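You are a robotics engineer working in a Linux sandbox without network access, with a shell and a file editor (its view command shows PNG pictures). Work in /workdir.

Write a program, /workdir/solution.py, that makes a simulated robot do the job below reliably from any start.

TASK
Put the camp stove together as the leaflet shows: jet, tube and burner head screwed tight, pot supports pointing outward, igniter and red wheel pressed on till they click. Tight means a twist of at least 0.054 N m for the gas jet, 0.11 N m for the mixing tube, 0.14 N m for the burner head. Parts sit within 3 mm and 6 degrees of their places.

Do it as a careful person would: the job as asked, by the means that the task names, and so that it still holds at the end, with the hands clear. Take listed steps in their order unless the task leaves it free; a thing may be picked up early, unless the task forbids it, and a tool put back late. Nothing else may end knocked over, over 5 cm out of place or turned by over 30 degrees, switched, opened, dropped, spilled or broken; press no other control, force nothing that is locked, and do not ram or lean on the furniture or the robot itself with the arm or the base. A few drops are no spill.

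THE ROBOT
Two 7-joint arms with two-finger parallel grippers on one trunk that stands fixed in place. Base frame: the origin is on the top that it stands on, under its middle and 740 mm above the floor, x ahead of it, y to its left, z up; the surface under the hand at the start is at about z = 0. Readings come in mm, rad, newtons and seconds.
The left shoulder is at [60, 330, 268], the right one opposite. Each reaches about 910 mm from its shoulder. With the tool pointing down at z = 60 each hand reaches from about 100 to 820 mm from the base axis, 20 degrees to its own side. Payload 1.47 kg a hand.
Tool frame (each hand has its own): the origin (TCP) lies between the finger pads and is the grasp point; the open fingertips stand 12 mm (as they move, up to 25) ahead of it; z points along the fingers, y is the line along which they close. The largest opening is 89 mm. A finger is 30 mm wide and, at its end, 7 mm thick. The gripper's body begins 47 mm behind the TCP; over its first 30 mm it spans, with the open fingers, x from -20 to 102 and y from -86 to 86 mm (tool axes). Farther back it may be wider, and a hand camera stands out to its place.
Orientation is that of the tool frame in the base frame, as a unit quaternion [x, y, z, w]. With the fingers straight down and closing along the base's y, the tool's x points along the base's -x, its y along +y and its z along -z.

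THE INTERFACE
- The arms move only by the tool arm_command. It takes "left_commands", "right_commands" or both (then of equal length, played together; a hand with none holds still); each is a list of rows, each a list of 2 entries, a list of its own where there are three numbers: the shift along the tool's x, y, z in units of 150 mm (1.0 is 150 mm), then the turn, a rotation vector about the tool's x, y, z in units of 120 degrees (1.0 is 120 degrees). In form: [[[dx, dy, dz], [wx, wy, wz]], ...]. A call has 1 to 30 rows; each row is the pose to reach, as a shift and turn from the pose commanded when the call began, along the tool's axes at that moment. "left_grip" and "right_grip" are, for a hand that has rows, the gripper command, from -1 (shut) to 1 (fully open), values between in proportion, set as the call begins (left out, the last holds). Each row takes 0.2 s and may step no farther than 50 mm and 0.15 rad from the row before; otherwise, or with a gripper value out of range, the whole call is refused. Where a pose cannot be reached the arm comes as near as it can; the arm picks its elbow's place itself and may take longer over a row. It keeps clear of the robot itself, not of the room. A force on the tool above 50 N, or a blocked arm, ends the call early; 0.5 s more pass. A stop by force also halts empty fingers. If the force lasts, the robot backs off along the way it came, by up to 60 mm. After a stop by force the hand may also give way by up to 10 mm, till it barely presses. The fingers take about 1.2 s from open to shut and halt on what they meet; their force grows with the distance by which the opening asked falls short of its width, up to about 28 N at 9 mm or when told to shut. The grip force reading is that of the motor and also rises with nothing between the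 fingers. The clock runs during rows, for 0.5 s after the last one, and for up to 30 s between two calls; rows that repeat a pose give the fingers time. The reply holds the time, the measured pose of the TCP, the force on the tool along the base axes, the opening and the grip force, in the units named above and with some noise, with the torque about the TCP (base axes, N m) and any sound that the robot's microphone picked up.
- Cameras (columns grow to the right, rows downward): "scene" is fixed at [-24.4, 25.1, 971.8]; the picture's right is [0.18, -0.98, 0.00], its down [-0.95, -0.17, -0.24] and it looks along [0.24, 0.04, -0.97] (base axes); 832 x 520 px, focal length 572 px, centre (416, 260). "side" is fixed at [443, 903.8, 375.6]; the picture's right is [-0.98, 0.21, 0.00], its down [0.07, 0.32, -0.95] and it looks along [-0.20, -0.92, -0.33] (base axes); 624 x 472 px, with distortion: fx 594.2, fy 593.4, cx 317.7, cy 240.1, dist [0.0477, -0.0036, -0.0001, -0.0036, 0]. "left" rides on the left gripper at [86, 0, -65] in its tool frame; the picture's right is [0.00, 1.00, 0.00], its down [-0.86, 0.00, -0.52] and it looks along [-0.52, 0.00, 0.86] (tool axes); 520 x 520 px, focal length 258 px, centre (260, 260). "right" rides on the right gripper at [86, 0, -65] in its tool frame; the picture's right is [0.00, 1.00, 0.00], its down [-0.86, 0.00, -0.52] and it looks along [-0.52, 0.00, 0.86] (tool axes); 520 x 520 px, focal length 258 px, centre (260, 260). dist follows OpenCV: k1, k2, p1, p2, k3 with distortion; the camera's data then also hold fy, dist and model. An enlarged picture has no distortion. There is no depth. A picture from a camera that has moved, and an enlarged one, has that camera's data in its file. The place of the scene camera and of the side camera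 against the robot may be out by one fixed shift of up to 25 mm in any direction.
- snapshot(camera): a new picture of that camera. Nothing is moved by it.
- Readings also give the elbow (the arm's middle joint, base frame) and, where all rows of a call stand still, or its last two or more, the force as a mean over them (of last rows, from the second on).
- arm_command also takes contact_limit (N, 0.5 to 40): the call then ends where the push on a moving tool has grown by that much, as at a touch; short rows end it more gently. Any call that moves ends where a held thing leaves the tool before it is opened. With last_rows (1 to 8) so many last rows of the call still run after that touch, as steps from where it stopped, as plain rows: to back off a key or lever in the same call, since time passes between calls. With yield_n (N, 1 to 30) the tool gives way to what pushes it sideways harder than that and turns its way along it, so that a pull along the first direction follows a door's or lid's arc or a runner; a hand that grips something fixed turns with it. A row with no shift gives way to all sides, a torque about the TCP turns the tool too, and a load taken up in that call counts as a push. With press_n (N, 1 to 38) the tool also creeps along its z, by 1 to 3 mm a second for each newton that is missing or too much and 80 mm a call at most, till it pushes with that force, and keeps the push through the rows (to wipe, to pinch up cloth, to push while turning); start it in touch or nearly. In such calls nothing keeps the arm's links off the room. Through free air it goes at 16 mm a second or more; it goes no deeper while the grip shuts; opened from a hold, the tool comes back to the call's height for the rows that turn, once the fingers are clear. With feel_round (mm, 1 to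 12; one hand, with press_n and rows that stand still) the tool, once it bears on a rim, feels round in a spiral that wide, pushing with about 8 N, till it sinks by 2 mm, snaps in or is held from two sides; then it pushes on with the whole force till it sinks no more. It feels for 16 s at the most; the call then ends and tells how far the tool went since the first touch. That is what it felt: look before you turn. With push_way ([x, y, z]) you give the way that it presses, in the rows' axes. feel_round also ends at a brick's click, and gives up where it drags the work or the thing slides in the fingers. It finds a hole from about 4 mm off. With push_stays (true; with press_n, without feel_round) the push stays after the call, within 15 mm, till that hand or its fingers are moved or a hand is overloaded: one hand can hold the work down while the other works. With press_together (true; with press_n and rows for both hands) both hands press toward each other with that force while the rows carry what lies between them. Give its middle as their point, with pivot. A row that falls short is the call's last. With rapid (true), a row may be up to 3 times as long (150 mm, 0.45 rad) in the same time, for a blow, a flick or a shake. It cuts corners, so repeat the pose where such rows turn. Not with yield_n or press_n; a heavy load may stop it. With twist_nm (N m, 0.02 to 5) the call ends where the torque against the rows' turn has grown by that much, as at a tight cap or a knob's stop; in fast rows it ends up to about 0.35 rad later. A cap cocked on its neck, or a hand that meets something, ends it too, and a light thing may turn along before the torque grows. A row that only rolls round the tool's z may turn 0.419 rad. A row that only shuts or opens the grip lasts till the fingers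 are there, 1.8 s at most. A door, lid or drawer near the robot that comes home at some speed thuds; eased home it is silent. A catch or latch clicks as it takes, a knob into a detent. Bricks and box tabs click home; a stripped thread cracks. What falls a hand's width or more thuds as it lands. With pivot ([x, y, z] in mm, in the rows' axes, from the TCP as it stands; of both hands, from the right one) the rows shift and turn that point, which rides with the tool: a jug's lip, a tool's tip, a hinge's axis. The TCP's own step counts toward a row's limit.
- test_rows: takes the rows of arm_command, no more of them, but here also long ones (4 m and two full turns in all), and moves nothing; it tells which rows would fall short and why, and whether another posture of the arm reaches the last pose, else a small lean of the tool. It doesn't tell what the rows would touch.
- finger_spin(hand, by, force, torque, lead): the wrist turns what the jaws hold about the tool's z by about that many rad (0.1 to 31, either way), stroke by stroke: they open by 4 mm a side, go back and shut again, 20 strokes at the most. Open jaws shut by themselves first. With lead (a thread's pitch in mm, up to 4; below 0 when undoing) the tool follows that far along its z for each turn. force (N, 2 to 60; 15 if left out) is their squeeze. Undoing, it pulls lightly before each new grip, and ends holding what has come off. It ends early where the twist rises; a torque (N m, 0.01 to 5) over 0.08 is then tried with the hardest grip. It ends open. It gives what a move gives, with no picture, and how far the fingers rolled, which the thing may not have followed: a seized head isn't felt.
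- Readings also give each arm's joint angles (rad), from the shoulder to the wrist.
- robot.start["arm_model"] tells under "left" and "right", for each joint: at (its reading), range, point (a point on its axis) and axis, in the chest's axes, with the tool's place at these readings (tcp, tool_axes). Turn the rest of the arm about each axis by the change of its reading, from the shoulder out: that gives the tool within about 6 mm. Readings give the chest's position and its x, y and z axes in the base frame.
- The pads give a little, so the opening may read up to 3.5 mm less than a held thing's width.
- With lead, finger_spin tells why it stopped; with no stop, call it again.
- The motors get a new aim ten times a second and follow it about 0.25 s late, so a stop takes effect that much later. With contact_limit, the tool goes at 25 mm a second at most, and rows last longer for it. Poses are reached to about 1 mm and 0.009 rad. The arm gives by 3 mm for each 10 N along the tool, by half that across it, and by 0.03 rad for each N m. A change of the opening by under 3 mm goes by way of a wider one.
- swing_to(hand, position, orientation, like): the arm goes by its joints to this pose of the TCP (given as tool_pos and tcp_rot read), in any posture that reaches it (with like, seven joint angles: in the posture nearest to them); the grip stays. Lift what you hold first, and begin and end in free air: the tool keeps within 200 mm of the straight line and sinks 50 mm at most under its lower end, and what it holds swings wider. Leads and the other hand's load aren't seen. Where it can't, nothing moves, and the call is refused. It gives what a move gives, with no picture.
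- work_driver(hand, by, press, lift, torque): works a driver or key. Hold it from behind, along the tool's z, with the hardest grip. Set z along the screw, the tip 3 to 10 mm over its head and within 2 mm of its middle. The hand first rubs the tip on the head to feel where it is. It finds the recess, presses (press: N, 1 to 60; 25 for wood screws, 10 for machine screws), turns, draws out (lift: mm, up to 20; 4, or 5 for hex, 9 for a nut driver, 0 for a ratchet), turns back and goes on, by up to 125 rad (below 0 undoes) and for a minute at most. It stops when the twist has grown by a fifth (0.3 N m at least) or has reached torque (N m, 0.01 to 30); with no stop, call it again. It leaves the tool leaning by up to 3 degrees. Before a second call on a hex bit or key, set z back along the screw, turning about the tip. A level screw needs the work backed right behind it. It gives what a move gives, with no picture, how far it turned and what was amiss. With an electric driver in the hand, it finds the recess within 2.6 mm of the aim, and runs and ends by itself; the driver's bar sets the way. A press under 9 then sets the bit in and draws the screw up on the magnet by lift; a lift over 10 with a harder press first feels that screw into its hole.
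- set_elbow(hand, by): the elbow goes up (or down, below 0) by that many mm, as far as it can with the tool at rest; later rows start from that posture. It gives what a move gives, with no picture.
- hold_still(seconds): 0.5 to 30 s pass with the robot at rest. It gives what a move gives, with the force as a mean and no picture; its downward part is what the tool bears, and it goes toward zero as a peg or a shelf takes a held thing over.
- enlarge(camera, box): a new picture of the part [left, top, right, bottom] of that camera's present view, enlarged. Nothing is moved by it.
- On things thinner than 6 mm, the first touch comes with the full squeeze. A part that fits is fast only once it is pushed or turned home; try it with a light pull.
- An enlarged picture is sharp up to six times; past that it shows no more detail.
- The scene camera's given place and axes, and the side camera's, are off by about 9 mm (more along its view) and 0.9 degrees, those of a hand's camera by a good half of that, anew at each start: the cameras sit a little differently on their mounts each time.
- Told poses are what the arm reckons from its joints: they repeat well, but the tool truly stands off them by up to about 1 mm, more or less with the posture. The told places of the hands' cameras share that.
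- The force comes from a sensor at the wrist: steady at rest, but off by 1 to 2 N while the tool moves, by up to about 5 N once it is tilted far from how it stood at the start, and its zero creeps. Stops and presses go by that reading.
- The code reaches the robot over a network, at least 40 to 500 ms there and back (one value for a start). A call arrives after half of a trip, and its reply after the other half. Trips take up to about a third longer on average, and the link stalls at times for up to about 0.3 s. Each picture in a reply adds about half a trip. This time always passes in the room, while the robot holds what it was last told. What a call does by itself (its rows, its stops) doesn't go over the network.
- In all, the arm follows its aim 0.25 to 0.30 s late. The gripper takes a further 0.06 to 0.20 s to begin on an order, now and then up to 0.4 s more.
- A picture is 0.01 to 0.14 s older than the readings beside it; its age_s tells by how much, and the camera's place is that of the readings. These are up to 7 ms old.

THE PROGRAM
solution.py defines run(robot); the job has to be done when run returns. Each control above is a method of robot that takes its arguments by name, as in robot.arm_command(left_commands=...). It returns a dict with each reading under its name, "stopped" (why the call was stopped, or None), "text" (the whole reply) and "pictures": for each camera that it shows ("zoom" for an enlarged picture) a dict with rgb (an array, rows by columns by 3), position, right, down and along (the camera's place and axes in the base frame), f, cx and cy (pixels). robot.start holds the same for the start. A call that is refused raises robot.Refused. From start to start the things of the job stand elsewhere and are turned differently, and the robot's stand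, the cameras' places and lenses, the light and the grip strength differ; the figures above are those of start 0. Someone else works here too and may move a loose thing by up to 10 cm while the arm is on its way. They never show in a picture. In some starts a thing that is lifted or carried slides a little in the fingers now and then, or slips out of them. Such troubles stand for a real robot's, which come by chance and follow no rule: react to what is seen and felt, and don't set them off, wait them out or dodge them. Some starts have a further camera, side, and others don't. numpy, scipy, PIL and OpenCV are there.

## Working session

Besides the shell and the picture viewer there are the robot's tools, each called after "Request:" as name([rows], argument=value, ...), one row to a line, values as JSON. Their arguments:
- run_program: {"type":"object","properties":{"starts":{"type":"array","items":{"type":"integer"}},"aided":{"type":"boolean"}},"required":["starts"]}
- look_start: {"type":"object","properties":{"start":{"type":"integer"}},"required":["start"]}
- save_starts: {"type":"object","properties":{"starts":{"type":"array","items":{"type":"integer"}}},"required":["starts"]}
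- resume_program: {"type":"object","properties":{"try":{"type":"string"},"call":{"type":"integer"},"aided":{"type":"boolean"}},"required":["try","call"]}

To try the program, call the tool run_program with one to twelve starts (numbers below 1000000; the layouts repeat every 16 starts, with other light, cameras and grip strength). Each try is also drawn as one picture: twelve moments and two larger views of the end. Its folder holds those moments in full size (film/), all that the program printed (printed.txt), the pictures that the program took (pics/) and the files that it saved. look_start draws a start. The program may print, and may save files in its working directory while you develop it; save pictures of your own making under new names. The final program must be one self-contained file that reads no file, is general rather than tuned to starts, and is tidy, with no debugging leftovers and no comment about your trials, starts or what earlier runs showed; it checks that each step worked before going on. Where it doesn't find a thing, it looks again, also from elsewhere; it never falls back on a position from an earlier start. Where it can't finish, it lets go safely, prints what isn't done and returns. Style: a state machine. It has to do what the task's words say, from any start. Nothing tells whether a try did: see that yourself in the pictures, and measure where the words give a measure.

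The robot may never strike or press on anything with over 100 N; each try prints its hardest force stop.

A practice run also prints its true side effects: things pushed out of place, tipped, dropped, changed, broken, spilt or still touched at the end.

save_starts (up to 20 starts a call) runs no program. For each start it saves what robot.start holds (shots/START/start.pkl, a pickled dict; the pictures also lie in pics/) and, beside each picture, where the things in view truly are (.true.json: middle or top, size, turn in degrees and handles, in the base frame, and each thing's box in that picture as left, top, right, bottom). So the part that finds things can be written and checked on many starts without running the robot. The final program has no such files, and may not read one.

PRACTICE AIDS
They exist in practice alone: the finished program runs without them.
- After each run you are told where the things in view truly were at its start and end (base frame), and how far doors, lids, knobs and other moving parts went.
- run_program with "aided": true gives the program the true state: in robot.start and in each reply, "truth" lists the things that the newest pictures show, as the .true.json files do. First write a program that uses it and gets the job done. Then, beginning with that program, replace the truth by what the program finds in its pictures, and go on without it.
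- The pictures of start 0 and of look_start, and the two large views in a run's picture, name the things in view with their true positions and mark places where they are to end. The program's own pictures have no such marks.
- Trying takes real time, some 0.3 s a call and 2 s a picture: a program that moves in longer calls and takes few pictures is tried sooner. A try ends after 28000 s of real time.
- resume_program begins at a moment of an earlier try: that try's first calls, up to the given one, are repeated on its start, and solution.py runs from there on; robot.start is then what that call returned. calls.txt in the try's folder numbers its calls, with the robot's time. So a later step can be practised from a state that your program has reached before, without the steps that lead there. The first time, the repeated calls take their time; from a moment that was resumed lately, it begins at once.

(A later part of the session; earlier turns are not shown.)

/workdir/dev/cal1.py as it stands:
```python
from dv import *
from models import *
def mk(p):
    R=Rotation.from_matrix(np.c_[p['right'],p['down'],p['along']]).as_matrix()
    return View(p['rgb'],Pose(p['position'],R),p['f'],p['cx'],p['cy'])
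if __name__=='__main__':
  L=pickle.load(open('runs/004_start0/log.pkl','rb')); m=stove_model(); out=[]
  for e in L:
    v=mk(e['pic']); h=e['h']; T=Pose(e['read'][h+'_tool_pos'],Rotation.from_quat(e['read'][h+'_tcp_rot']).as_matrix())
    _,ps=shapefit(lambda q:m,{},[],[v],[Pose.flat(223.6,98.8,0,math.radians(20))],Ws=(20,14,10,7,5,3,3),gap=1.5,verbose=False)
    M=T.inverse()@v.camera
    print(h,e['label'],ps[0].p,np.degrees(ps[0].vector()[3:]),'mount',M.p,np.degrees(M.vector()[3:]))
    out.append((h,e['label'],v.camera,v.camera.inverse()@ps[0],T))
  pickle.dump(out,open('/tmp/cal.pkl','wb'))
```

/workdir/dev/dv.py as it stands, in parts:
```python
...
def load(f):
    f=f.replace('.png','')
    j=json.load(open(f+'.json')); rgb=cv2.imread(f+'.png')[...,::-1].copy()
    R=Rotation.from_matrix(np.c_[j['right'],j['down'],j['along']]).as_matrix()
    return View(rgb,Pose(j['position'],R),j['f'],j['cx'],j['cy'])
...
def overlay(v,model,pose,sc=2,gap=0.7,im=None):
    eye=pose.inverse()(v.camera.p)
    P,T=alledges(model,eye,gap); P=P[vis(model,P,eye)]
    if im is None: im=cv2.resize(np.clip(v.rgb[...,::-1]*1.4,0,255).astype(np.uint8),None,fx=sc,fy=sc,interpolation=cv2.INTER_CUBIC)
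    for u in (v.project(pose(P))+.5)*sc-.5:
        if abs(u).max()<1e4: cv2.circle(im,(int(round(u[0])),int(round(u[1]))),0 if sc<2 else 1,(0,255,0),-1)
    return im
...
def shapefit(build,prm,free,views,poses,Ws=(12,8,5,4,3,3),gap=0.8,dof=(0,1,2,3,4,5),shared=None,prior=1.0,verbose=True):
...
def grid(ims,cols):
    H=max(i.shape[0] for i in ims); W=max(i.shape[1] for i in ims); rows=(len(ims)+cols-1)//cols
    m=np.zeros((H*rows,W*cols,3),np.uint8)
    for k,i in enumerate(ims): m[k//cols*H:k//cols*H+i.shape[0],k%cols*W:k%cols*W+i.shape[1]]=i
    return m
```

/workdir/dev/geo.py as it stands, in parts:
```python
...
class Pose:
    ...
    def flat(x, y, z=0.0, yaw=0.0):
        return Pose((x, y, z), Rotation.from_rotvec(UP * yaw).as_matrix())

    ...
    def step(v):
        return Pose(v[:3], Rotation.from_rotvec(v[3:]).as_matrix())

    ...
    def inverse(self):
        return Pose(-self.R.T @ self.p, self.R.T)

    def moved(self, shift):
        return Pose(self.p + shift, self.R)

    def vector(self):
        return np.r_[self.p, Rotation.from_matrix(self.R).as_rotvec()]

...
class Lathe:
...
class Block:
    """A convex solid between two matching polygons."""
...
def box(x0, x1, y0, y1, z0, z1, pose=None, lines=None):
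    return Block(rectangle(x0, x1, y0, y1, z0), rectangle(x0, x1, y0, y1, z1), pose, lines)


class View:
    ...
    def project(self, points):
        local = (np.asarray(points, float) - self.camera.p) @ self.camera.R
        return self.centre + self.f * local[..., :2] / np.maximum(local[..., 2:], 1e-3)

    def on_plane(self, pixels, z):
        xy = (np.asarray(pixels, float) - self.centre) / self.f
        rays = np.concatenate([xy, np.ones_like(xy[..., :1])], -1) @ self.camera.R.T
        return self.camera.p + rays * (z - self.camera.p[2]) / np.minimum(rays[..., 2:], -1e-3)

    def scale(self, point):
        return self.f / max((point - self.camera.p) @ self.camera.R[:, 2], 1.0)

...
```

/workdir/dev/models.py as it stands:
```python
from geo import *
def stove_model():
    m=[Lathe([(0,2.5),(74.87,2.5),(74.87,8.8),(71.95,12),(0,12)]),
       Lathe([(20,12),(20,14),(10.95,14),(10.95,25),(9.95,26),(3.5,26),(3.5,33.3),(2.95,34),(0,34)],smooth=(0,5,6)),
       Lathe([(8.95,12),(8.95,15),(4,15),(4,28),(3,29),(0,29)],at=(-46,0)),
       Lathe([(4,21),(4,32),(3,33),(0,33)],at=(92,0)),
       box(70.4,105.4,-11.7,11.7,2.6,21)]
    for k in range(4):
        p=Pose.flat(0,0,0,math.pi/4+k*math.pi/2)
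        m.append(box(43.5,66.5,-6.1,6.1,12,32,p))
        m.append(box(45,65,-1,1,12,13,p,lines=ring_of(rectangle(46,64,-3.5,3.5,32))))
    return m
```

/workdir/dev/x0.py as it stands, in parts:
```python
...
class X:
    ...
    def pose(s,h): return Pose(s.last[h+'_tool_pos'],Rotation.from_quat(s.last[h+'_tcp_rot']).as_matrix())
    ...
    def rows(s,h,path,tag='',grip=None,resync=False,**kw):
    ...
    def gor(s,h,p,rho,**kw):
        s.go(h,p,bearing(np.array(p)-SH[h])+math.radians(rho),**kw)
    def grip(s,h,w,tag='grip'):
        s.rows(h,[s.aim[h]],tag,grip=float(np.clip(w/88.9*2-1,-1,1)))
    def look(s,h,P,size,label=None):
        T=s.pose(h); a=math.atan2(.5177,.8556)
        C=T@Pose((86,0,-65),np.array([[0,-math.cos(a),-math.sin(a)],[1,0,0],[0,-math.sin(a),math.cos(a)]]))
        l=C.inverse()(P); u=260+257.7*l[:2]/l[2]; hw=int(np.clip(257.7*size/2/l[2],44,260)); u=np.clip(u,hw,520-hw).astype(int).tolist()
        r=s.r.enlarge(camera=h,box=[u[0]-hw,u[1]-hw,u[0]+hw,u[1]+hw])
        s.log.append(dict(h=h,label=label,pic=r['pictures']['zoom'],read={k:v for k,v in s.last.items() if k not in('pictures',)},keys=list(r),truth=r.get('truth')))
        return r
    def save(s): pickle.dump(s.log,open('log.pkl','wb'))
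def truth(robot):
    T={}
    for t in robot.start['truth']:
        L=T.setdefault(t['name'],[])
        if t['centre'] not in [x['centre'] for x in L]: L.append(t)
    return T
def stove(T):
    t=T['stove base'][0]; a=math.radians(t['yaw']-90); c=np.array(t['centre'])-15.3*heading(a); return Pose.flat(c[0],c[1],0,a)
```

```bash
cd /workdir; export OMP_NUM_THREADS=1 OPENBLAS_NUM_THREADS=1; cat > dev/cal2.py <<'E'
from dv import *
D=pickle.load(open('/tmp/cal.pkl','rb'))
a=math.atan2(.5177,.8556); M0=Pose((86,0,-65),np.array([[0,-math.cos(a),-math.sin(a)],[1,0,0],[0,-math.sin(a),math.cos(a)]]))
for h in('left','right'):
  for hyp in('cam','tool'):
    E=[(c if hyp=='cam' else T@M0,o) for hh,l,c,o,T in D if hh==h]
    def res(x):
        S=Pose.flat(*x[6:10]); out=[]
        for c,o in E:
            v=(S.inverse()@c@Pose.step(x[:6])@o).vector(); out.append(np.r_[v[:3],v[3:]*150])
        return np.concatenate(out+[x[:3]*.02])
    r=least_squares(res,np.r_[np.zeros(6),223.6,98.8,0,.35])
    print(h,hyp,r.x[:3],np.degrees(r.x[3:6]),r.x[6:9],math.degrees(r.x[9]),'rms',r.fun[:-3].reshape(-1,6).std(0))
    if hyp=='cam': print(r.fun[:-3].reshape(-1,6))
E
python3 dev/cal2.py
```

```text
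left cam [-0.01  0.9  -0.66] [-0.41  0.26 -0.08] [224.72  97.93   8.41] 20.196923420557965 rms [0.14 0.12 0.13 0.2  0.21 0.07]
[[ 0.1  -0.13 -0.12 -0.18 -0.5   0.07]
 [-0.01 -0.07 -0.17  0.13 -0.12  0.11]
 [-0.14  0.03 -0.04 -0.21 -0.17 -0.07]
 [ 0.22 -0.09  0.17 -0.16 -0.06 -0.  ]
 [-0.16  0.03  0.11  0.2  -0.39 -0.13]
 [ 0.08  0.11 -0.12  0.11 -0.32  0.07]
 [-0.1  -0.25  0.06  0.05 -0.34 -0.01]
 [ 0.2   0.09  0.03  0.08 -0.44 -0.02]
 [ 0.13  0.16 -0.08  0.33 -0.04 -0.08]
 [-0.15  0.1   0.24  0.46  0.23  0.06]
 [-0.15  0.02 -0.08 -0.1  -0.07  0.  ]]
left tool [-0.03  1.76 -2.56] [-0.38  0.35 -0.25] [224.11  98.37  10.63] 20.360880873727496 rms [0.14 0.21 0.23 0.2  0.16 0.15]
right cam [-2.97  2.84 -0.75] [ 0.25 -0.42  0.23] [223.26  98.01   2.42] 20.175193640166896 rms [0.11 0.1  0.1  0.11 0.08 0.04]
[[ 0.21  0.05  0.12  0.06 -0.26 -0.02]
 [-0.21 -0.04 -0.06 -0.06 -0.03 -0.03]
 [-0.06  0.06 -0.18  0.03  0.04 -0.02]
 [ 0.03  0.13 -0.08  0.15 -0.16  0.03]
 [ 0.11 -0.01  0.06  0.13 -0.14 -0.05]
 [ 0.13 -0.08  0.08 -0.13 -0.06 -0.02]
 [-0.11 -0.02  0.   -0.05 -0.12 -0.03]
 [-0.02  0.12 -0.09 -0.02 -0.09  0.04]
 [-0.05 -0.16 -0.05 -0.02 -0.07  0.04]
 [-0.03 -0.14  0.05 -0.24  0.03 -0.01]
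 [ 0.    0.1   0.15  0.05 -0.05  0.08]]
right tool [-2.96  2.06 -0.04] [ 0.29 -0.45  0.25] [223.64  98.16   2.13] 20.09100256279362 rms [0.19 0.23 0.15 0.14 0.1  0.2 ]
```

```bash
cd /workdir; cat dev/geo.py dev/x0.py > solution.py; cat >> solution.py <<'E'
def run(robot):
    x=X(robot); T=truth(robot); S=stove(T)
    x.gor('right',[330,-400,300],-90)
    for h,names in (('left',['gas jet','mixing tube','air collar','wind guard','burner head','valve wheel']),('right',['igniter','pot support','peg block'])):
        sg=1 if h=='left' else -1
        for n in names:
            t=T[n][-1]; c=np.array(t['centre']); top=t['foot_top_z'][1]
            if n=='gas jet': c0=c+[70,-20,0]
            else: c0=c
            z=max(top+35,70)
            if n=='igniter': z=150
            if n=='peg block': z=140
            if n in('air collar','wind guard','burner head'): rh=(-150,150,-120) 
            elif n=='gas jet': rh=(-150,-120,90)
            elif n=='igniter': rh=(-60,0)
            else: rh=(-130,-40,50,140)
            x.gor(h,[c0[0],c0[1],150],rh[0],tag=None)
            for k,rho in enumerate(rh):
                x.gor(h,[c0[0],c0[1],z],rho,tag=None); x.rows(h,[x.aim[h]]*2,tag='q')
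                x.look(h,c,max(t['size'])*1.6+10,n)
                if n=='pot support': x.look(h,T['slotted rest'][0]['centre'],260,'rest')
            x.gor(h,[c0[0],c0[1],150],rho,tag=None)
        x.gor(h,[330,sg*400,300],-sg*90)
    for w in (88,40,20):
        x.grip('left',w); x.look('left',x.pose('left')((0,0,0)),200,'fingers')
        robot.snapshot(camera='side'); robot.snapshot(camera='scene')
    x.save()
E
```

```text
(no output)
```

Request:
run_program(starts=[0], aided=true)

```text
start 0: the program ran to its end; ended at 229 s after 136 calls; force stops 0; side effects: none; picture: runs/005_start0/film.png
truly, at the start (base frame, mm): stove base middle [238.0, 104.0, 17.0], turned 110.0 degrees; air collar middle [398.0, 201.0, 9.0], turned 167.0 degrees; wind guard middle [486.0, 376.0, 7.0], turned 162.0 degrees; pot support middle [191.0, -145.0, 56.0], turned -85.0 degrees; pot support middle [238.0, -141.0, 56.0], turned -85.0 degrees; pot support middle [286.0, -137.0, 56.0], turned -85.0 degrees; pot support middle [334.0, -133.0, 56.0], turned -85.0 degrees; gas jet middle [187.0, 388.0, 8.0], turned 4.0 degrees; mixing tube middle [250.0, 377.0, 29.0], turned 30.0 degrees; burner head middle [429.0, 125.0, 16.0], turned 153.0 degrees; igniter middle [118.0, -155.0, 31.0], turned -125.0 degrees; valve wheel middle [253.0, 267.0, 9.0], turned -25.0 degrees; leaflet middle [603.0, 104.0, 133.0], turned -85.0 degrees; peg block middle [340.0, -38.0, 11.0], turned -90.0 degrees; slotted rest middle [262.0, -138.0, 14.0], turned -85.0 degrees
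truly, at the end (base frame, mm): stove base middle [238.0, 104.0, 17.0], turned 110.0 degrees; air collar middle [398.0, 201.0, 9.0], turned 167.0 degrees; wind guard middle [486.0, 376.0, 7.0], turned 162.0 degrees; pot support middle [191.0, -145.0, 56.0], turned -85.0 degrees; pot support middle [238.0, -141.0, 56.0], turned -85.0 degrees; pot support middle [286.0, -137.0, 56.0], turned -85.0 degrees; pot support middle [334.0, -133.0, 56.0], turned -85.0 degrees; gas jet middle [187.0, 388.0, 8.0], turned 4.0 degrees; mixing tube middle [250.0, 377.0, 29.0], turned 30.0 degrees; burner head middle [429.0, 125.0, 16.0], turned 153.0 degrees; igniter middle [118.0, -155.0, 31.0], turned -125.0 degrees; valve wheel middle [253.0, 267.0, 9.0], turned -25.0 degrees; slotted rest middle [262.0, -138.0, 14.0], turned -85.0 degrees
.2  149.9] yaw 12 err [ 0.  -0.2 -0.1] [-0.11 -0.01 -0.04] F [-0.2, 0.0, 0.2] T [0.01, -0.03, -0.02] w 88.7 0.1 q [1.07, -1.126, 0.194, 3.039, 0.185, 1.229, 0.887] []
q r t 173.0 [ 118.  -155.1  150.1] yaw 72 err [ 0.  -0.1  0.1] [-0.13  0.19  0.06] F [0.3, 0.0, 0.3] T [0.0, 0.04, -0.02] w 88.7 0.1 q [1.3, -1.119, -0.049, 3.044, -0.051, 1.213, 0.047] []
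q r t 181.1 [ 333.9 -133.5  138.2] yaw -94 err [-0.1 -0.5  0.2] [-0.16  0.17  0.01] F [-0.2, 0.0, 0.3] T [-0.01, -0.03, -0.02] w 88.7 0.0 q [0.356, -0.326, 0.269, 2.637, 0.117, 0.826, 2.176] []
q r t 185.7 [ 334.  -133.   138.1] yaw -4 err [0.  0.  0.1] [-0.22  0.24  0.07] F [-0.1, 0.1, -0.1] T [0.0, -0.02, -0.02] w 88.7 0.2 q [0.606, -0.316, 0.021, 2.641, 0.003, 0.817, 0.698] []
q r t 190.3 [ 333.9 -133.1  138.3] yaw 85 err [-0.1 -0.1  0.3] [-0.01 -0.16  0.34] F [-0.2, 0.3, -0.1] T [-0.04, -0.03, -0.03] w 88.7 0.0 q [0.855, -0.325, -0.23, 2.639, -0.103, 0.824, -0.785] []
q r t 194.9 [ 334.1 -133.3  137.8] yaw 176 err [ 0.1 -0.3 -0.2] [0.   0.11 0.07] F [-0.1, 0.1, 0.1] T [0.0, -0.03, -0.02] w 88.7 0.0 q [1.073, -0.349, -0.454, 2.637, -0.202, 0.833, -2.285] []
q r t 206.2 [340.  -38.6 140.5] yaw -84 err [ 0.  -0.6  0.5] [-0.16 -0.01  0.04] F [0.0, -0.4, 0.1] T [0.07, -0.01, -0.02] w 88.7 0.0 q [0.623, -0.093, 0.18, 2.414, 0.024, 0.822, 2.25] []
q r t 210.7 [340.  -38.6 140. ] yaw 6 err [ 0.  -0.6  0. ] [-0.22 -0.13  0.01] F [0.0, 0.1, 0.1] T [-0.01, -0.01, -0.01] w 88.7 0.1 q [0.677, -0.091, 0.127, 2.414, 0.012, 0.822, 0.688] []
q r t 215.1 [339.9 -38.2 139.5] yaw 96 err [-0.1 -0.2 -0.5] [ 0.01 -0.16 -0.12] F [0.0, 0.0, 0.1] T [0.01, -0.02, -0.01] w 88.7 0.1 q [0.733, -0.091, 0.073, 2.416, 0.007, 0.817, -0.881] []
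q r t 219.6 [340.5 -38.3 139.9] yaw -174 err [ 0.5 -0.3 -0.1] [-0.11 -0.12  0.13] F [-0.1, 0.1, 0.2] T [0.0, -0.02, -0.03] w 88.7 0.0 q [0.787, -0.093, 0.017, 2.417, 0.003, 0.815, -2.447] []
q r t 224.3 [ 329.5 -400.1  299.9] yaw 75 err [-0.5 -0.1 -0.1] [0.09 0.07 0.17] F [0.3, 0.2, -0.2] T [-0.02, 0.02, -0.03] w 88.7 0.0 q [0.063, -0.721, -0.227, 2.429, -0.15, 1.422, -1.403] []
grip l t 225.2 [329.9 400.2 299.8] yaw -75 err [-0.1  0.2 -0.2] [ 0.18 -0.14 -0.01] F [-0.1, -0.2, 0.2] T [0.02, -0.01, 0.0] w 88.7 0.1 q  []
grip l t 227.3 [329.9 400.2 299.7] yaw -75 err [-0.1  0.2 -0.3] [ 0.18 -0.14 -0.01] F [-0.1, -0.2, 0.3] T [0.02, -0.02, 0.01] w 39.6 0.0 q  []
grip l t 229.0 [329.9 400.2 299.7] yaw -75 err [-0.1  0.2 -0.3] [ 0.18 -0.14 -0.01] F [0.0, -0.3, 0.3] T [0.03, 0.01, 0.01] w 19.6 0.1 q  []
```

```bash
cd /workdir; export OMP_NUM_THREADS=1 OPENBLAS_NUM_THREADS=1; cat > dev/fitparts2.py <<'E'
from dv import *
from cal1 import mk
a=math.atan2(.5177,.8556); M0=Pose((86,0,-65),np.array([[0,-math.cos(a),-math.sin(a)],[1,0,0],[0,-math.sin(a),math.cos(a)]]))
CORR={'left':(Pose.step(np.r_[-0.01,0.9,-0.66,np.radians([-0.41,0.26,-0.08])]),8.41),'right':(Pose.step(np.r_[-2.97,2.84,-0.75,np.radians([0.25,-0.42,0.23])]),2.42)}
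def cv(e):
    v=mk(e['pic']); c,dz=CORR[e['h']]; v.camera=(v.camera@c).moved((0,0,-dz)); return v
L=pickle.load(open('runs/005_start0/log.pkl','rb'))
def hexagon(r,z): return [(r*math.cos(k*math.pi/3),r*math.sin(k*math.pi/3),z) for k in range(6)]
G=lambda q:type('o',(),q)
def plate(poly,t,lines=None): return Block([(x,-t,z) for x,z in poly],[(x,t,z) for x,z in poly],lines=lines)
def support(g):
    o=[(-g.w,0),(g.w,0),(g.w,g.z1),(g.xo,g.z2),(g.xo,g.H),(-g.xi,g.H),(-g.xi,g.z3),(-g.w,g.z4)]
    lines=[((a[0],y,a[1]),(b[0],y,b[1])) for y in(-1.5,1.5) for a,b in zip(o,o[1:]+o[:1])]+[((x,-1.5,z),(x,1.5,z)) for x,z in o]
    return [plate([o[0],o[1],(g.w,80),(-g.w,80)],1.5,lines),plate(o[2:],1.5,[])]
parts={
 'gas jet':((187,388,4),dict(r=8.08,h=12,r1=5,r2=2.2,H=16),lambda g:[Block(hexagon(g.r,0),hexagon(g.r,g.h)),Block(hexagon(g.r1,g.h),hexagon(g.r2,g.H))]),
 'mixing tube':((250,377,0),dict(r=14.5,h=45,c=1,n=10,H=57,c2=1,b=7),lambda g:[Lathe([(0,0),(g.r,0),(g.r,g.h-g.c),(g.r-g.c,g.h),(g.n,g.h),(g.n,g.H-g.c2),(g.n-g.c2,g.H),(g.b,g.H),(g.b,1)],smooth=(8,))]),
 'air collar':((398,201,0),dict(r=19.3,H=17,c=.8,b=15.2,b2=16.2,c2=1),lambda g:[Lathe([(g.b,0),(g.r,0),(g.r,g.H-g.c),(g.r-g.c,g.H),(g.b2,g.H),(g.b,g.H-g.c2),(g.b,0)],smooth=(6,2))]),
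 'wind guard':((486,376,0),dict(r=29,H=13,h=4,b=10.7,t=1.5,ti=1.5,hi=4.5,ri=26,ro=28),lambda g:[Lathe([(g.b,0),(14,0),(g.ro,g.h),(g.r,g.H),(g.r-g.t,g.H),(g.ri,g.hi),(g.b,g.ti),(g.b,0)],smooth=(7,1))]),
 'burner head':((429,125,0),dict(n=13.6,h0=13,r=20,h1=25,H=31,z1=27.8,z2=30),lambda g:[Lathe([(0,0),(g.n,0),(g.n,g.h0),(g.r,g.h0),(g.r,g.h1),(15,g.z1),(8,g.z2),(0,g.H)],smooth=(5,6))]),
 'igniter':((118,-155,0),dict(r=9,h=36,c=2,n=2.9,h2=55,p=.7,H=61),lambda g:[Lathe([(0,0),(g.r,0),(g.r,g.h-g.c),(g.r-g.c*.3,g.h-g.c*.3),(g.r-g.c,g.h),(g.n,g.h),(g.n,g.h2),(g.p,g.h2),(g.p,g.H),(0,g.H)],smooth=(2,4,7))]),
 'valve wheel':((253,267,0),dict(r=14.8,h=16,r1=13,H=18),lambda g:[Lathe([(0,0),(g.r,0),(g.r,g.h),(g.r1,g.H),(0,g.H)])]),
}
if __name__=='__main__':
  ims=[]
  for n,((x,y,yaw),prm,bd) in parts.items():
    prm={a:b+.001 for a,b in prm.items()}
    V=[cv(e) for e in L if e['label']==n]; p=Pose.flat(x,y,0,math.radians(yaw))
    build=lambda q:bd(G(q)); dof=(0,1) if n!='gas jet' else (0,1,5)
    prm,ps=shapefit(build,prm,[],V,[p],Ws=(16,12,8),dof=dof,gap=.5,verbose=False,shared=[0]*len(V))
    prm,ps=shapefit(build,prm,[],V,ps*len(V),Ws=(8,5),dof=dof,gap=.5,verbose=False)
    print(n,[q.p[:2] for q in ps])
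    prm,ps=shapefit(build,prm,list(prm),V,ps,Ws=(8,6,5,4,3,3),dof=dof,gap=.5)
    ims.append(overlay(V[0],build(prm),ps[0],1,.5)[60:460,60:460])
  cv2.imwrite('/tmp/a.png',grid(ims,4))
  ims=[cv2.resize(cv(e).rgb[...,::-1],(400,400),interpolation=cv2.INTER_AREA) for e in L if e['label'] in('pot support','rest','fingers')]
  cv2.imwrite('/tmp/b.png',grid(ims,4))
E
python3 dev/fitparts2.py
```

```text
gas jet [array([187.55, 387.39]), array([187.64, 387.5 ]), array([188.03, 387.35])]
med 0.39404316793749383 {'r': 8.02, 'h': 11.89, 'r1': 5.04, 'r2': 2.9, 'H': 15.68}
mixing tube [array([250.55, 376.45]), array([250.46, 376.69]), array([250.38, 376.66]), array([250.22, 376.95])]
med 0.16956444656792802 {'r': 14.48, 'h': 45.06, 'c': 1.03, 'n': 9.99, 'H': 57.01, 'c2': 1.01, 'b': 6.83}
air collar [array([398.44, 200.99]), array([398.31, 201.14]), array([398.37, 201.23])]
med 0.27285476631911415 {'r': 19.59, 'H': 16.2, 'c': 0.48, 'b': 15.33, 'b2': 16.25, 'c2': 1.14}
wind guard [array([487.29, 376.07]), array([486.75, 376.  ]), array([486.91, 376.08])]
med 0.13714575618924005 {'r': 28.88, 'H': 13.5, 'h': 4.49, 'b': 10.46, 't': 1.6, 'ti': 2.51, 'hi': 5.69, 'ri': 26.04, 'ro': 27.86}
burner head [array([430.47, 124.68]), array([430.19, 124.07]), array([430.7 , 125.07])]
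med 0.20335509753692158 {'n': 13.91, 'h0': 14.01, 'r': 19.98, 'h1': 25.97, 'H': 31.0, 'z1': 27.8, 'z2': 30.0}
igniter [array([ 117.06, -155.61]), array([ 117.35, -156.05])]
med 0.07387110722734852 {'r': 9.02, 'h': 38.13, 'c': 2.91, 'n': 2.99, 'h2': 55.85, 'p': 0.69, 'H': 60.66}
valve wheel [array([253.07, 266.37]), array([253.43, 266.47]), array([253.39, 266.61]), array([253.51, 266.61])]
med 0.3076030616090937 {'r': 14.88, 'h': 15.03, 'r1': 13.07, 'H': 17.47}
```

View /tmp/a.png

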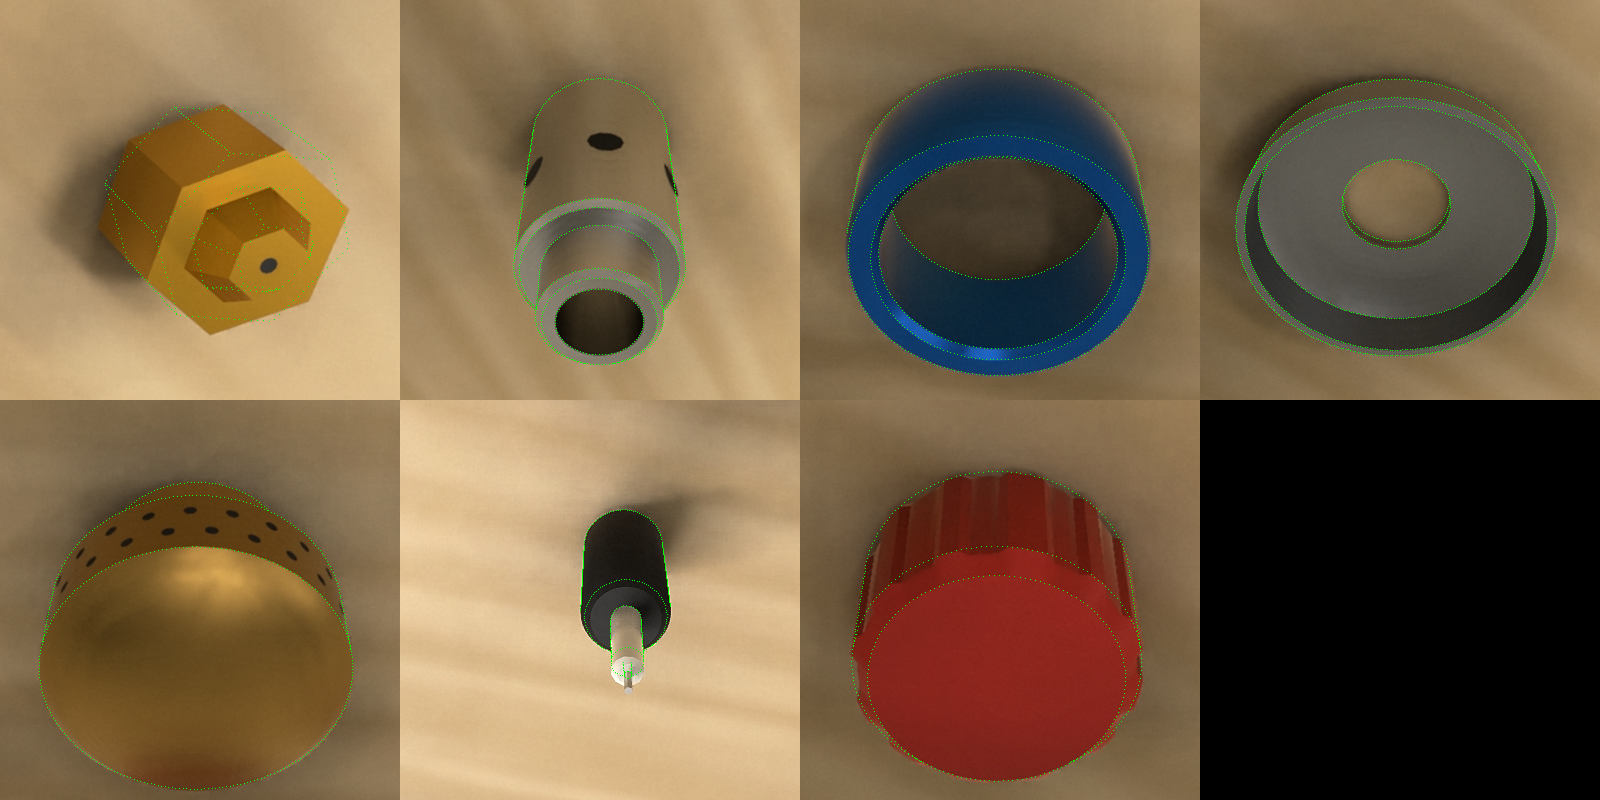

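View /tmp/b.png

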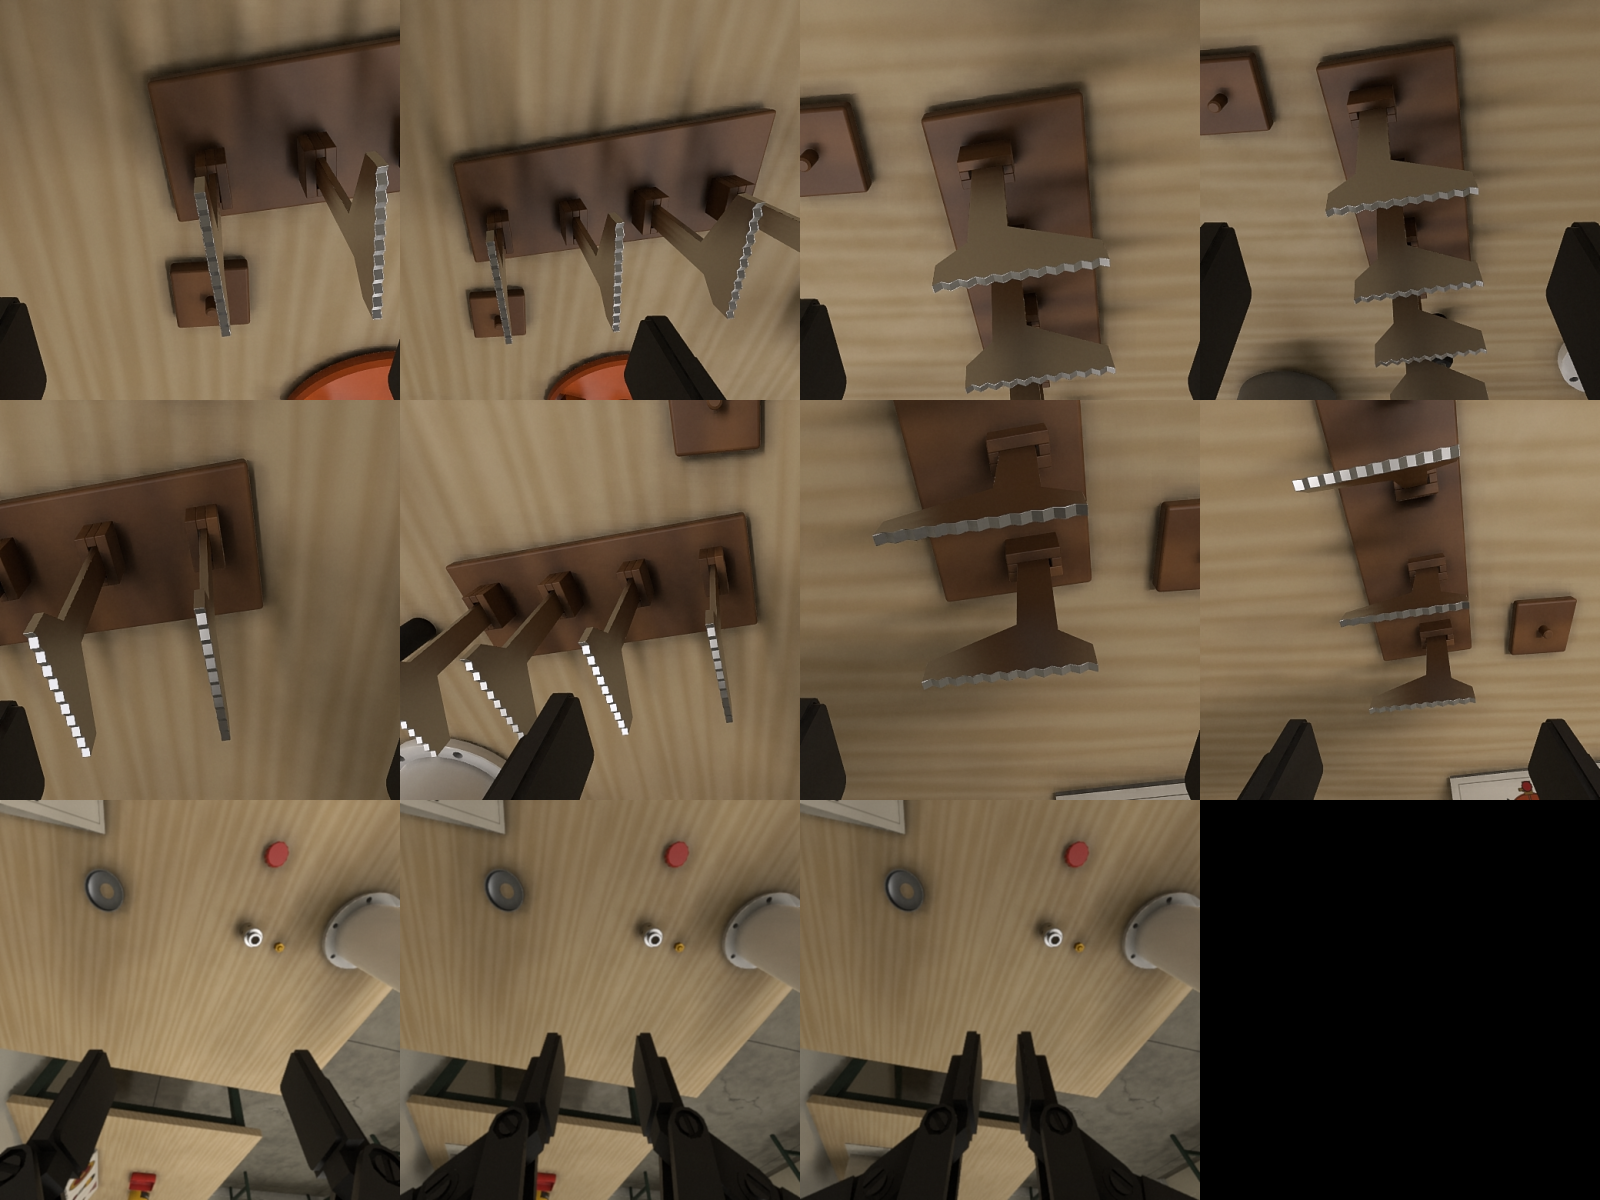

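```bash
cd /workdir; export OMP_NUM_THREADS=1 OPENBLAS_NUM_THREADS=1; cat > dev/fitparts3.py <<'E'
from fitparts2 import *
v28=load('runs/003_start0/pics/028_zoom'); c,dz=CORR['right']; v28.camera=(v28.camera@c).moved((0,0,-dz))
S=Pose.flat(334,-133,0,math.radians(-85))
for uv in [(194,100),(441,153),(189,133),(304,212),(271,330),(326,345),(384,202),(428,185)]:
    o=S.inverse()(v28.camera.p); d=S.inverse()(v28.on_plane(np.array(uv,float),0))-o; t=(1.5-o[1])/d[1]; print(uv,o+t*d)
ims=[]
n='gas jet'; (x,y,yaw),prm,bd=parts[n]; V=[cv(e) for e in L if e['label']==n]; build=lambda q:bd(G(q))
prm,ps=shapefit(build,prm,[],V,[Pose.flat(187.3,387.6,0,math.radians(4+15))]*3,Ws=(16,12,8,5),dof=(0,1,5),gap=.5)
prm,ps=shapefit(build,{a:b+.001 for a,b in prm.items()},list(prm),V,ps,Ws=(8,6,5,4,3,3),dof=(0,1,5),gap=.5); print([(q.p,math.degrees(q.yaw)) for q in ps])
ims.append(overlay(V[0],build(prm),ps[0],1,.5)[60:460,60:460])
n='igniter'; V=[cv(e) for e in L if e['label']==n]
build=lambda q:(lambda g:[Lathe([(0,0),(g.r-g.cb,0),(g.r,g.cb),(g.r,g.h-g.c),(g.r-g.c*.3,g.h-g.c*.3),(g.r-g.c,g.h),(g.n,g.h),(g.n,g.h2-g.c3),(g.n-g.c3,g.h2),(g.p,g.h2),(g.p,g.H),(0,g.H)],smooth=(2,3,4,6,9))])(G(q))
prm={a:b+.001 for a,b in dict(r=9,cb=1,h=37,c=3,n=3,h2=55,c3=.5,p=.7,H=61).items()}
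def P(p,r): return Pose.step(np.r_[p,np.radians(r)])
corr=Pose.flat(223.4,98.7,0,math.radians(20))@P([215.95,110.63,-12.52],[0.2,-0.47,20.21]).inverse()
v=load('runs/003_start0/pics/006_zoom'); v.camera=corr@v.camera
p=Pose.flat(118,-155); Q=p((0,0,61)); d=(np.array((351,184))-v.project(Q))/v.scale(Q); p=p.moved(v.camera.R[:,:2]@d)
_,ps=shapefit(build,prm,[],V+[v],[Pose.flat(118,-155.5)]*2+[p],Ws=(10,8,5),dof=(0,1),gap=.5)
prm,ps=shapefit(build,prm,list(prm),V+[v],ps,Ws=(8,6,5,4,3,3),dof=(0,1),gap=.5); print([q.p for q in ps])
ims.append(overlay(V[0],build(prm),ps[0],2,.5)[300:700,400:800]); ims.append(overlay(v,build(prm),ps[2],2,.5)[350:800,500:900])
cv2.imwrite('/tmp/a.png',grid(ims,4))
E
python3 dev/fitparts3.py
```

```text
(194, 100) [27.96  1.5  97.32]
(441, 153) [-25.45   1.5   98.77]
(189, 133) [27.7   1.5  87.69]
(304, 212) [-2.16  1.5  71.59]
(271, 330) [-4.45  1.5  23.03]
(326, 345) [-20.19   1.5   22.06]
(384, 202) [-18.57   1.5   80.78]
(428, 185) [-26.     1.5   88.97]
med 0.6304492804591808 {}
med 0.12433184899967695 {'r': 8.01, 'h': 11.93, 'r1': 4.99, 'r2': 3.04, 'H': 15.93}
[(array([188.22, 387.41,   0.  ]), 33.891362661043225), (array([188.02, 387.49,   0.  ]), 33.767779310055964), (array([188.06, 387.94,   0.  ]), 33.71287961115336)]
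med 0.226249389062204 {}
med 0.10550833239451927 {'r': 9.0, 'cb': 0.06, 'h': 38.27, 'c': 2.0, 'n': 2.98, 'h2': 56.16, 'c3': -0.04, 'p': 0.68, 'H': 63.32}
[array([ 117.12, -155.59,    0.  ]), array([ 117.41, -155.89,    0.  ]), array([ 117.68, -150.05,    5.5 ])]
```

View /tmp/a.png

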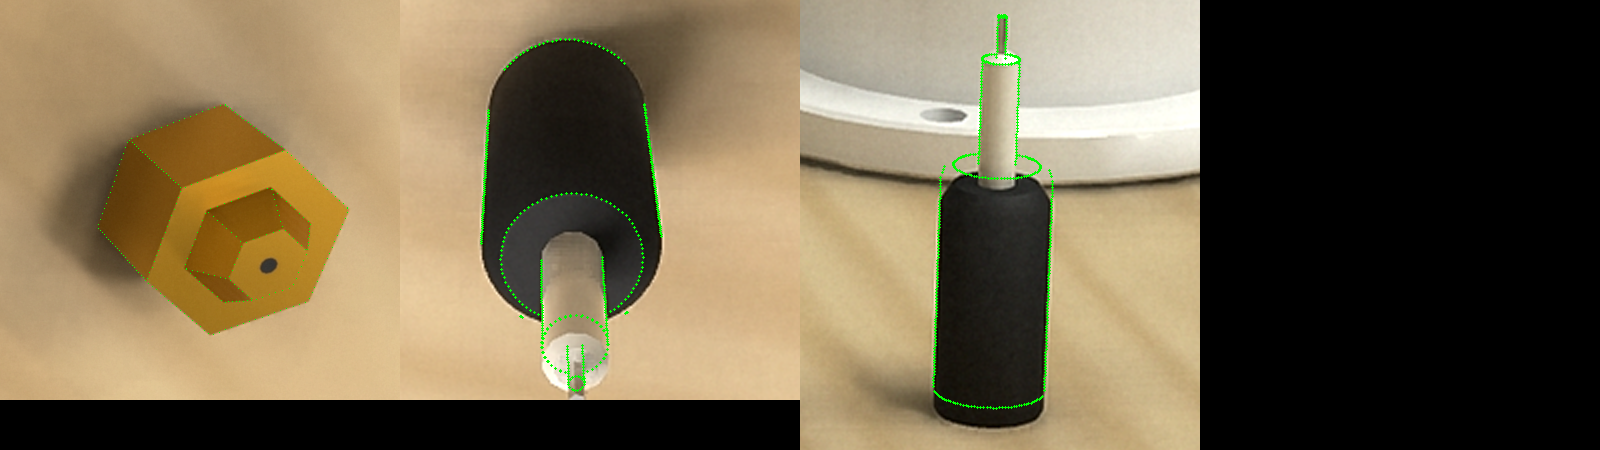

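```bash
cd /workdir; export OMP_NUM_THREADS=1 OPENBLAS_NUM_THREADS=1; cat > dev/fitparts4.py <<'E'
from fitparts2 import *
v28=load('runs/003_start0/pics/028_zoom'); c,dz=CORR['right']; v28.camera=(v28.camera@c).moved((0,0,-dz))
ims=[]
n='igniter'; V=[cv(e) for e in L if e['label']==n]
build=lambda q:(lambda g:[Lathe([(0,0),(g.r-g.cb,0),(g.r,g.cb),(g.r,g.h-g.c2),(g.r-g.c,g.h),(g.n,g.h),(g.n,g.h2-g.c3),(g.n-g.c3,g.h2),(g.p,g.h2),(g.p,g.H),(0,g.H)],smooth=(5,8))])(G(q))
prm={a:b+.001 for a,b in dict(r=9,cb=.7,h=38,c=2,c2=3,n=3,h2=58,c3=1,p=.7,H=66).items()}
def P(p,r): return Pose.step(np.r_[p,np.radians(r)])
corr=Pose.flat(223.4,98.7,0,math.radians(20))@P([215.95,110.63,-12.52],[0.2,-0.47,20.21]).inverse()
v=load('runs/003_start0/pics/006_zoom'); v.camera=corr@v.camera
p=Pose.flat(118,-155); Q=p((0,0,66)); d=(np.array((351,184))-v.project(Q))/v.scale(Q); p=p.moved(v.camera.R[:,:2]@d)
prm,ps=shapefit(build,prm,list(prm),V+[v],[Pose.flat(117.3,-155.7)]*2+[p],Ws=(8,6,5,4,3,3),dof=(0,1),gap=.5); print([q.p for q in ps])
ims.append(overlay(V[0],build(prm),ps[0],2,.5)[300:760,400:800]); ims.append(overlay(v,build(prm),ps[2],2,.5)[350:870,500:900])
def support(g):
    o=[(-g.w,0),(g.w,0),(g.w,g.z1),(g.xo,g.z2),(g.xo,g.H),(-g.xi,g.H),(-g.xi,g.z3),(-g.w,g.z4)]
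    lines=[((a[0],y,a[1]),(b[0],y,b[1])) for y in(-g.t,g.t) for a,b in zip(o,o[1:]+o[:1])]+[((x,-g.t,z),(x,g.t,z)) for x,z in o]
    return [plate([o[0],o[1],(g.w,80),(-g.w,80)],g.t,lines),plate([o[2],o[3],o[4],o[5],o[6],o[7]],g.t,[])]
prm={a:b+.001 for a,b in dict(w=7.5,z1=66,xo=37,z2=83,H=91.5,xi=16,z3=83,z4=73,t=1.5).items()}
V=[cv(e) for e in L if e['label']=='pot support']+[v28]
Rr=Pose.flat(262,-138,0,math.radians(-85))
p=Pose.flat(334,-133,0,math.radians(-85))@Pose((-12.5,0,10))@Pose.step([0,0,0,0,.03,0])
build=lambda q:support(G(q))
_,ps=shapefit(build,prm,[],V,[p],Ws=(14,10,8,5),gap=1,shared=[0]*5,dof=(0,1,3,4,5))
prm,ps=shapefit(build,prm,list(prm),V,ps,Ws=(8,6,5,4,3,3),gap=1,shared=[0]*5,dof=(0,1,3,4,5),prior=.3); q=Rr.inverse()@ps[0]; print(q.p,np.degrees(q.vector()[3:]))
for k in (0,1,3,4): ims.append(overlay(V[k],build(prm),ps[0],1,.7))
cv2.imwrite('/tmp/a.png',grid(ims,3))
def rest(g):
    m=[box(-g.a,g.a,-g.b,g.b,0,g.h)]
    for k in range(4): m.append(box(g.x-g.sx,g.x+g.sx,(k-1.5)*g.d-g.sy,(k-1.5)*g.d+g.sy,g.h,g.H))
    return m
prm={a:b+.001 for a,b in dict(a=37.5,b=95,h=10,x=-12,sx=11.5,sy=6,d=48,H=28).items()}
V=[cv(e) for e in L if e['label']=='rest']
prm,ps=shapefit(lambda q:rest(G(q)),prm,list(prm),V,[Rr],Ws=(8,6,5,4,3,3),gap=1,shared=[0]*4,dof=(0,1,5)); print(ps[0].p,math.degrees(ps[0].yaw))
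E
python3 dev/fitparts4.py
```

```text
med 0.1053767114338294 {'r': 8.97, 'cb': 0.37, 'h': 38.87, 'c': 1.96, 'c2': 3.02, 'n': 2.96, 'h2': 59.87, 'c3': 0.0, 'p': 0.67, 'H': 66.77}
[array([ 117.31, -155.54,    0.  ]), array([ 117.46, -155.7 ,    0.  ]), array([ 116.79, -152.79,    0.94])]
med 0.5547172601590583 {}
med 0.3189929496691938 {'w': 6.97, 'z1': 66.15, 'xo': 36.18, 'z2': 82.18, 'H': 91.32, 'xi': 16.84, 'z3': 82.14, 'z4': 72.51, 't': 1.5}
[-9.65 71.76  9.95] [-0.01  1.91 -0.28]
med 0.3372510743441869 {'a': 36.61, 'b': 94.13, 'h': 9.88, 'x': -9.53, 'sx': 11.93, 'sy': 6.85, 'd': 48.0, 'H': 27.63}
[ 261.69 -137.52    0.  ] -85.31813304077944
```

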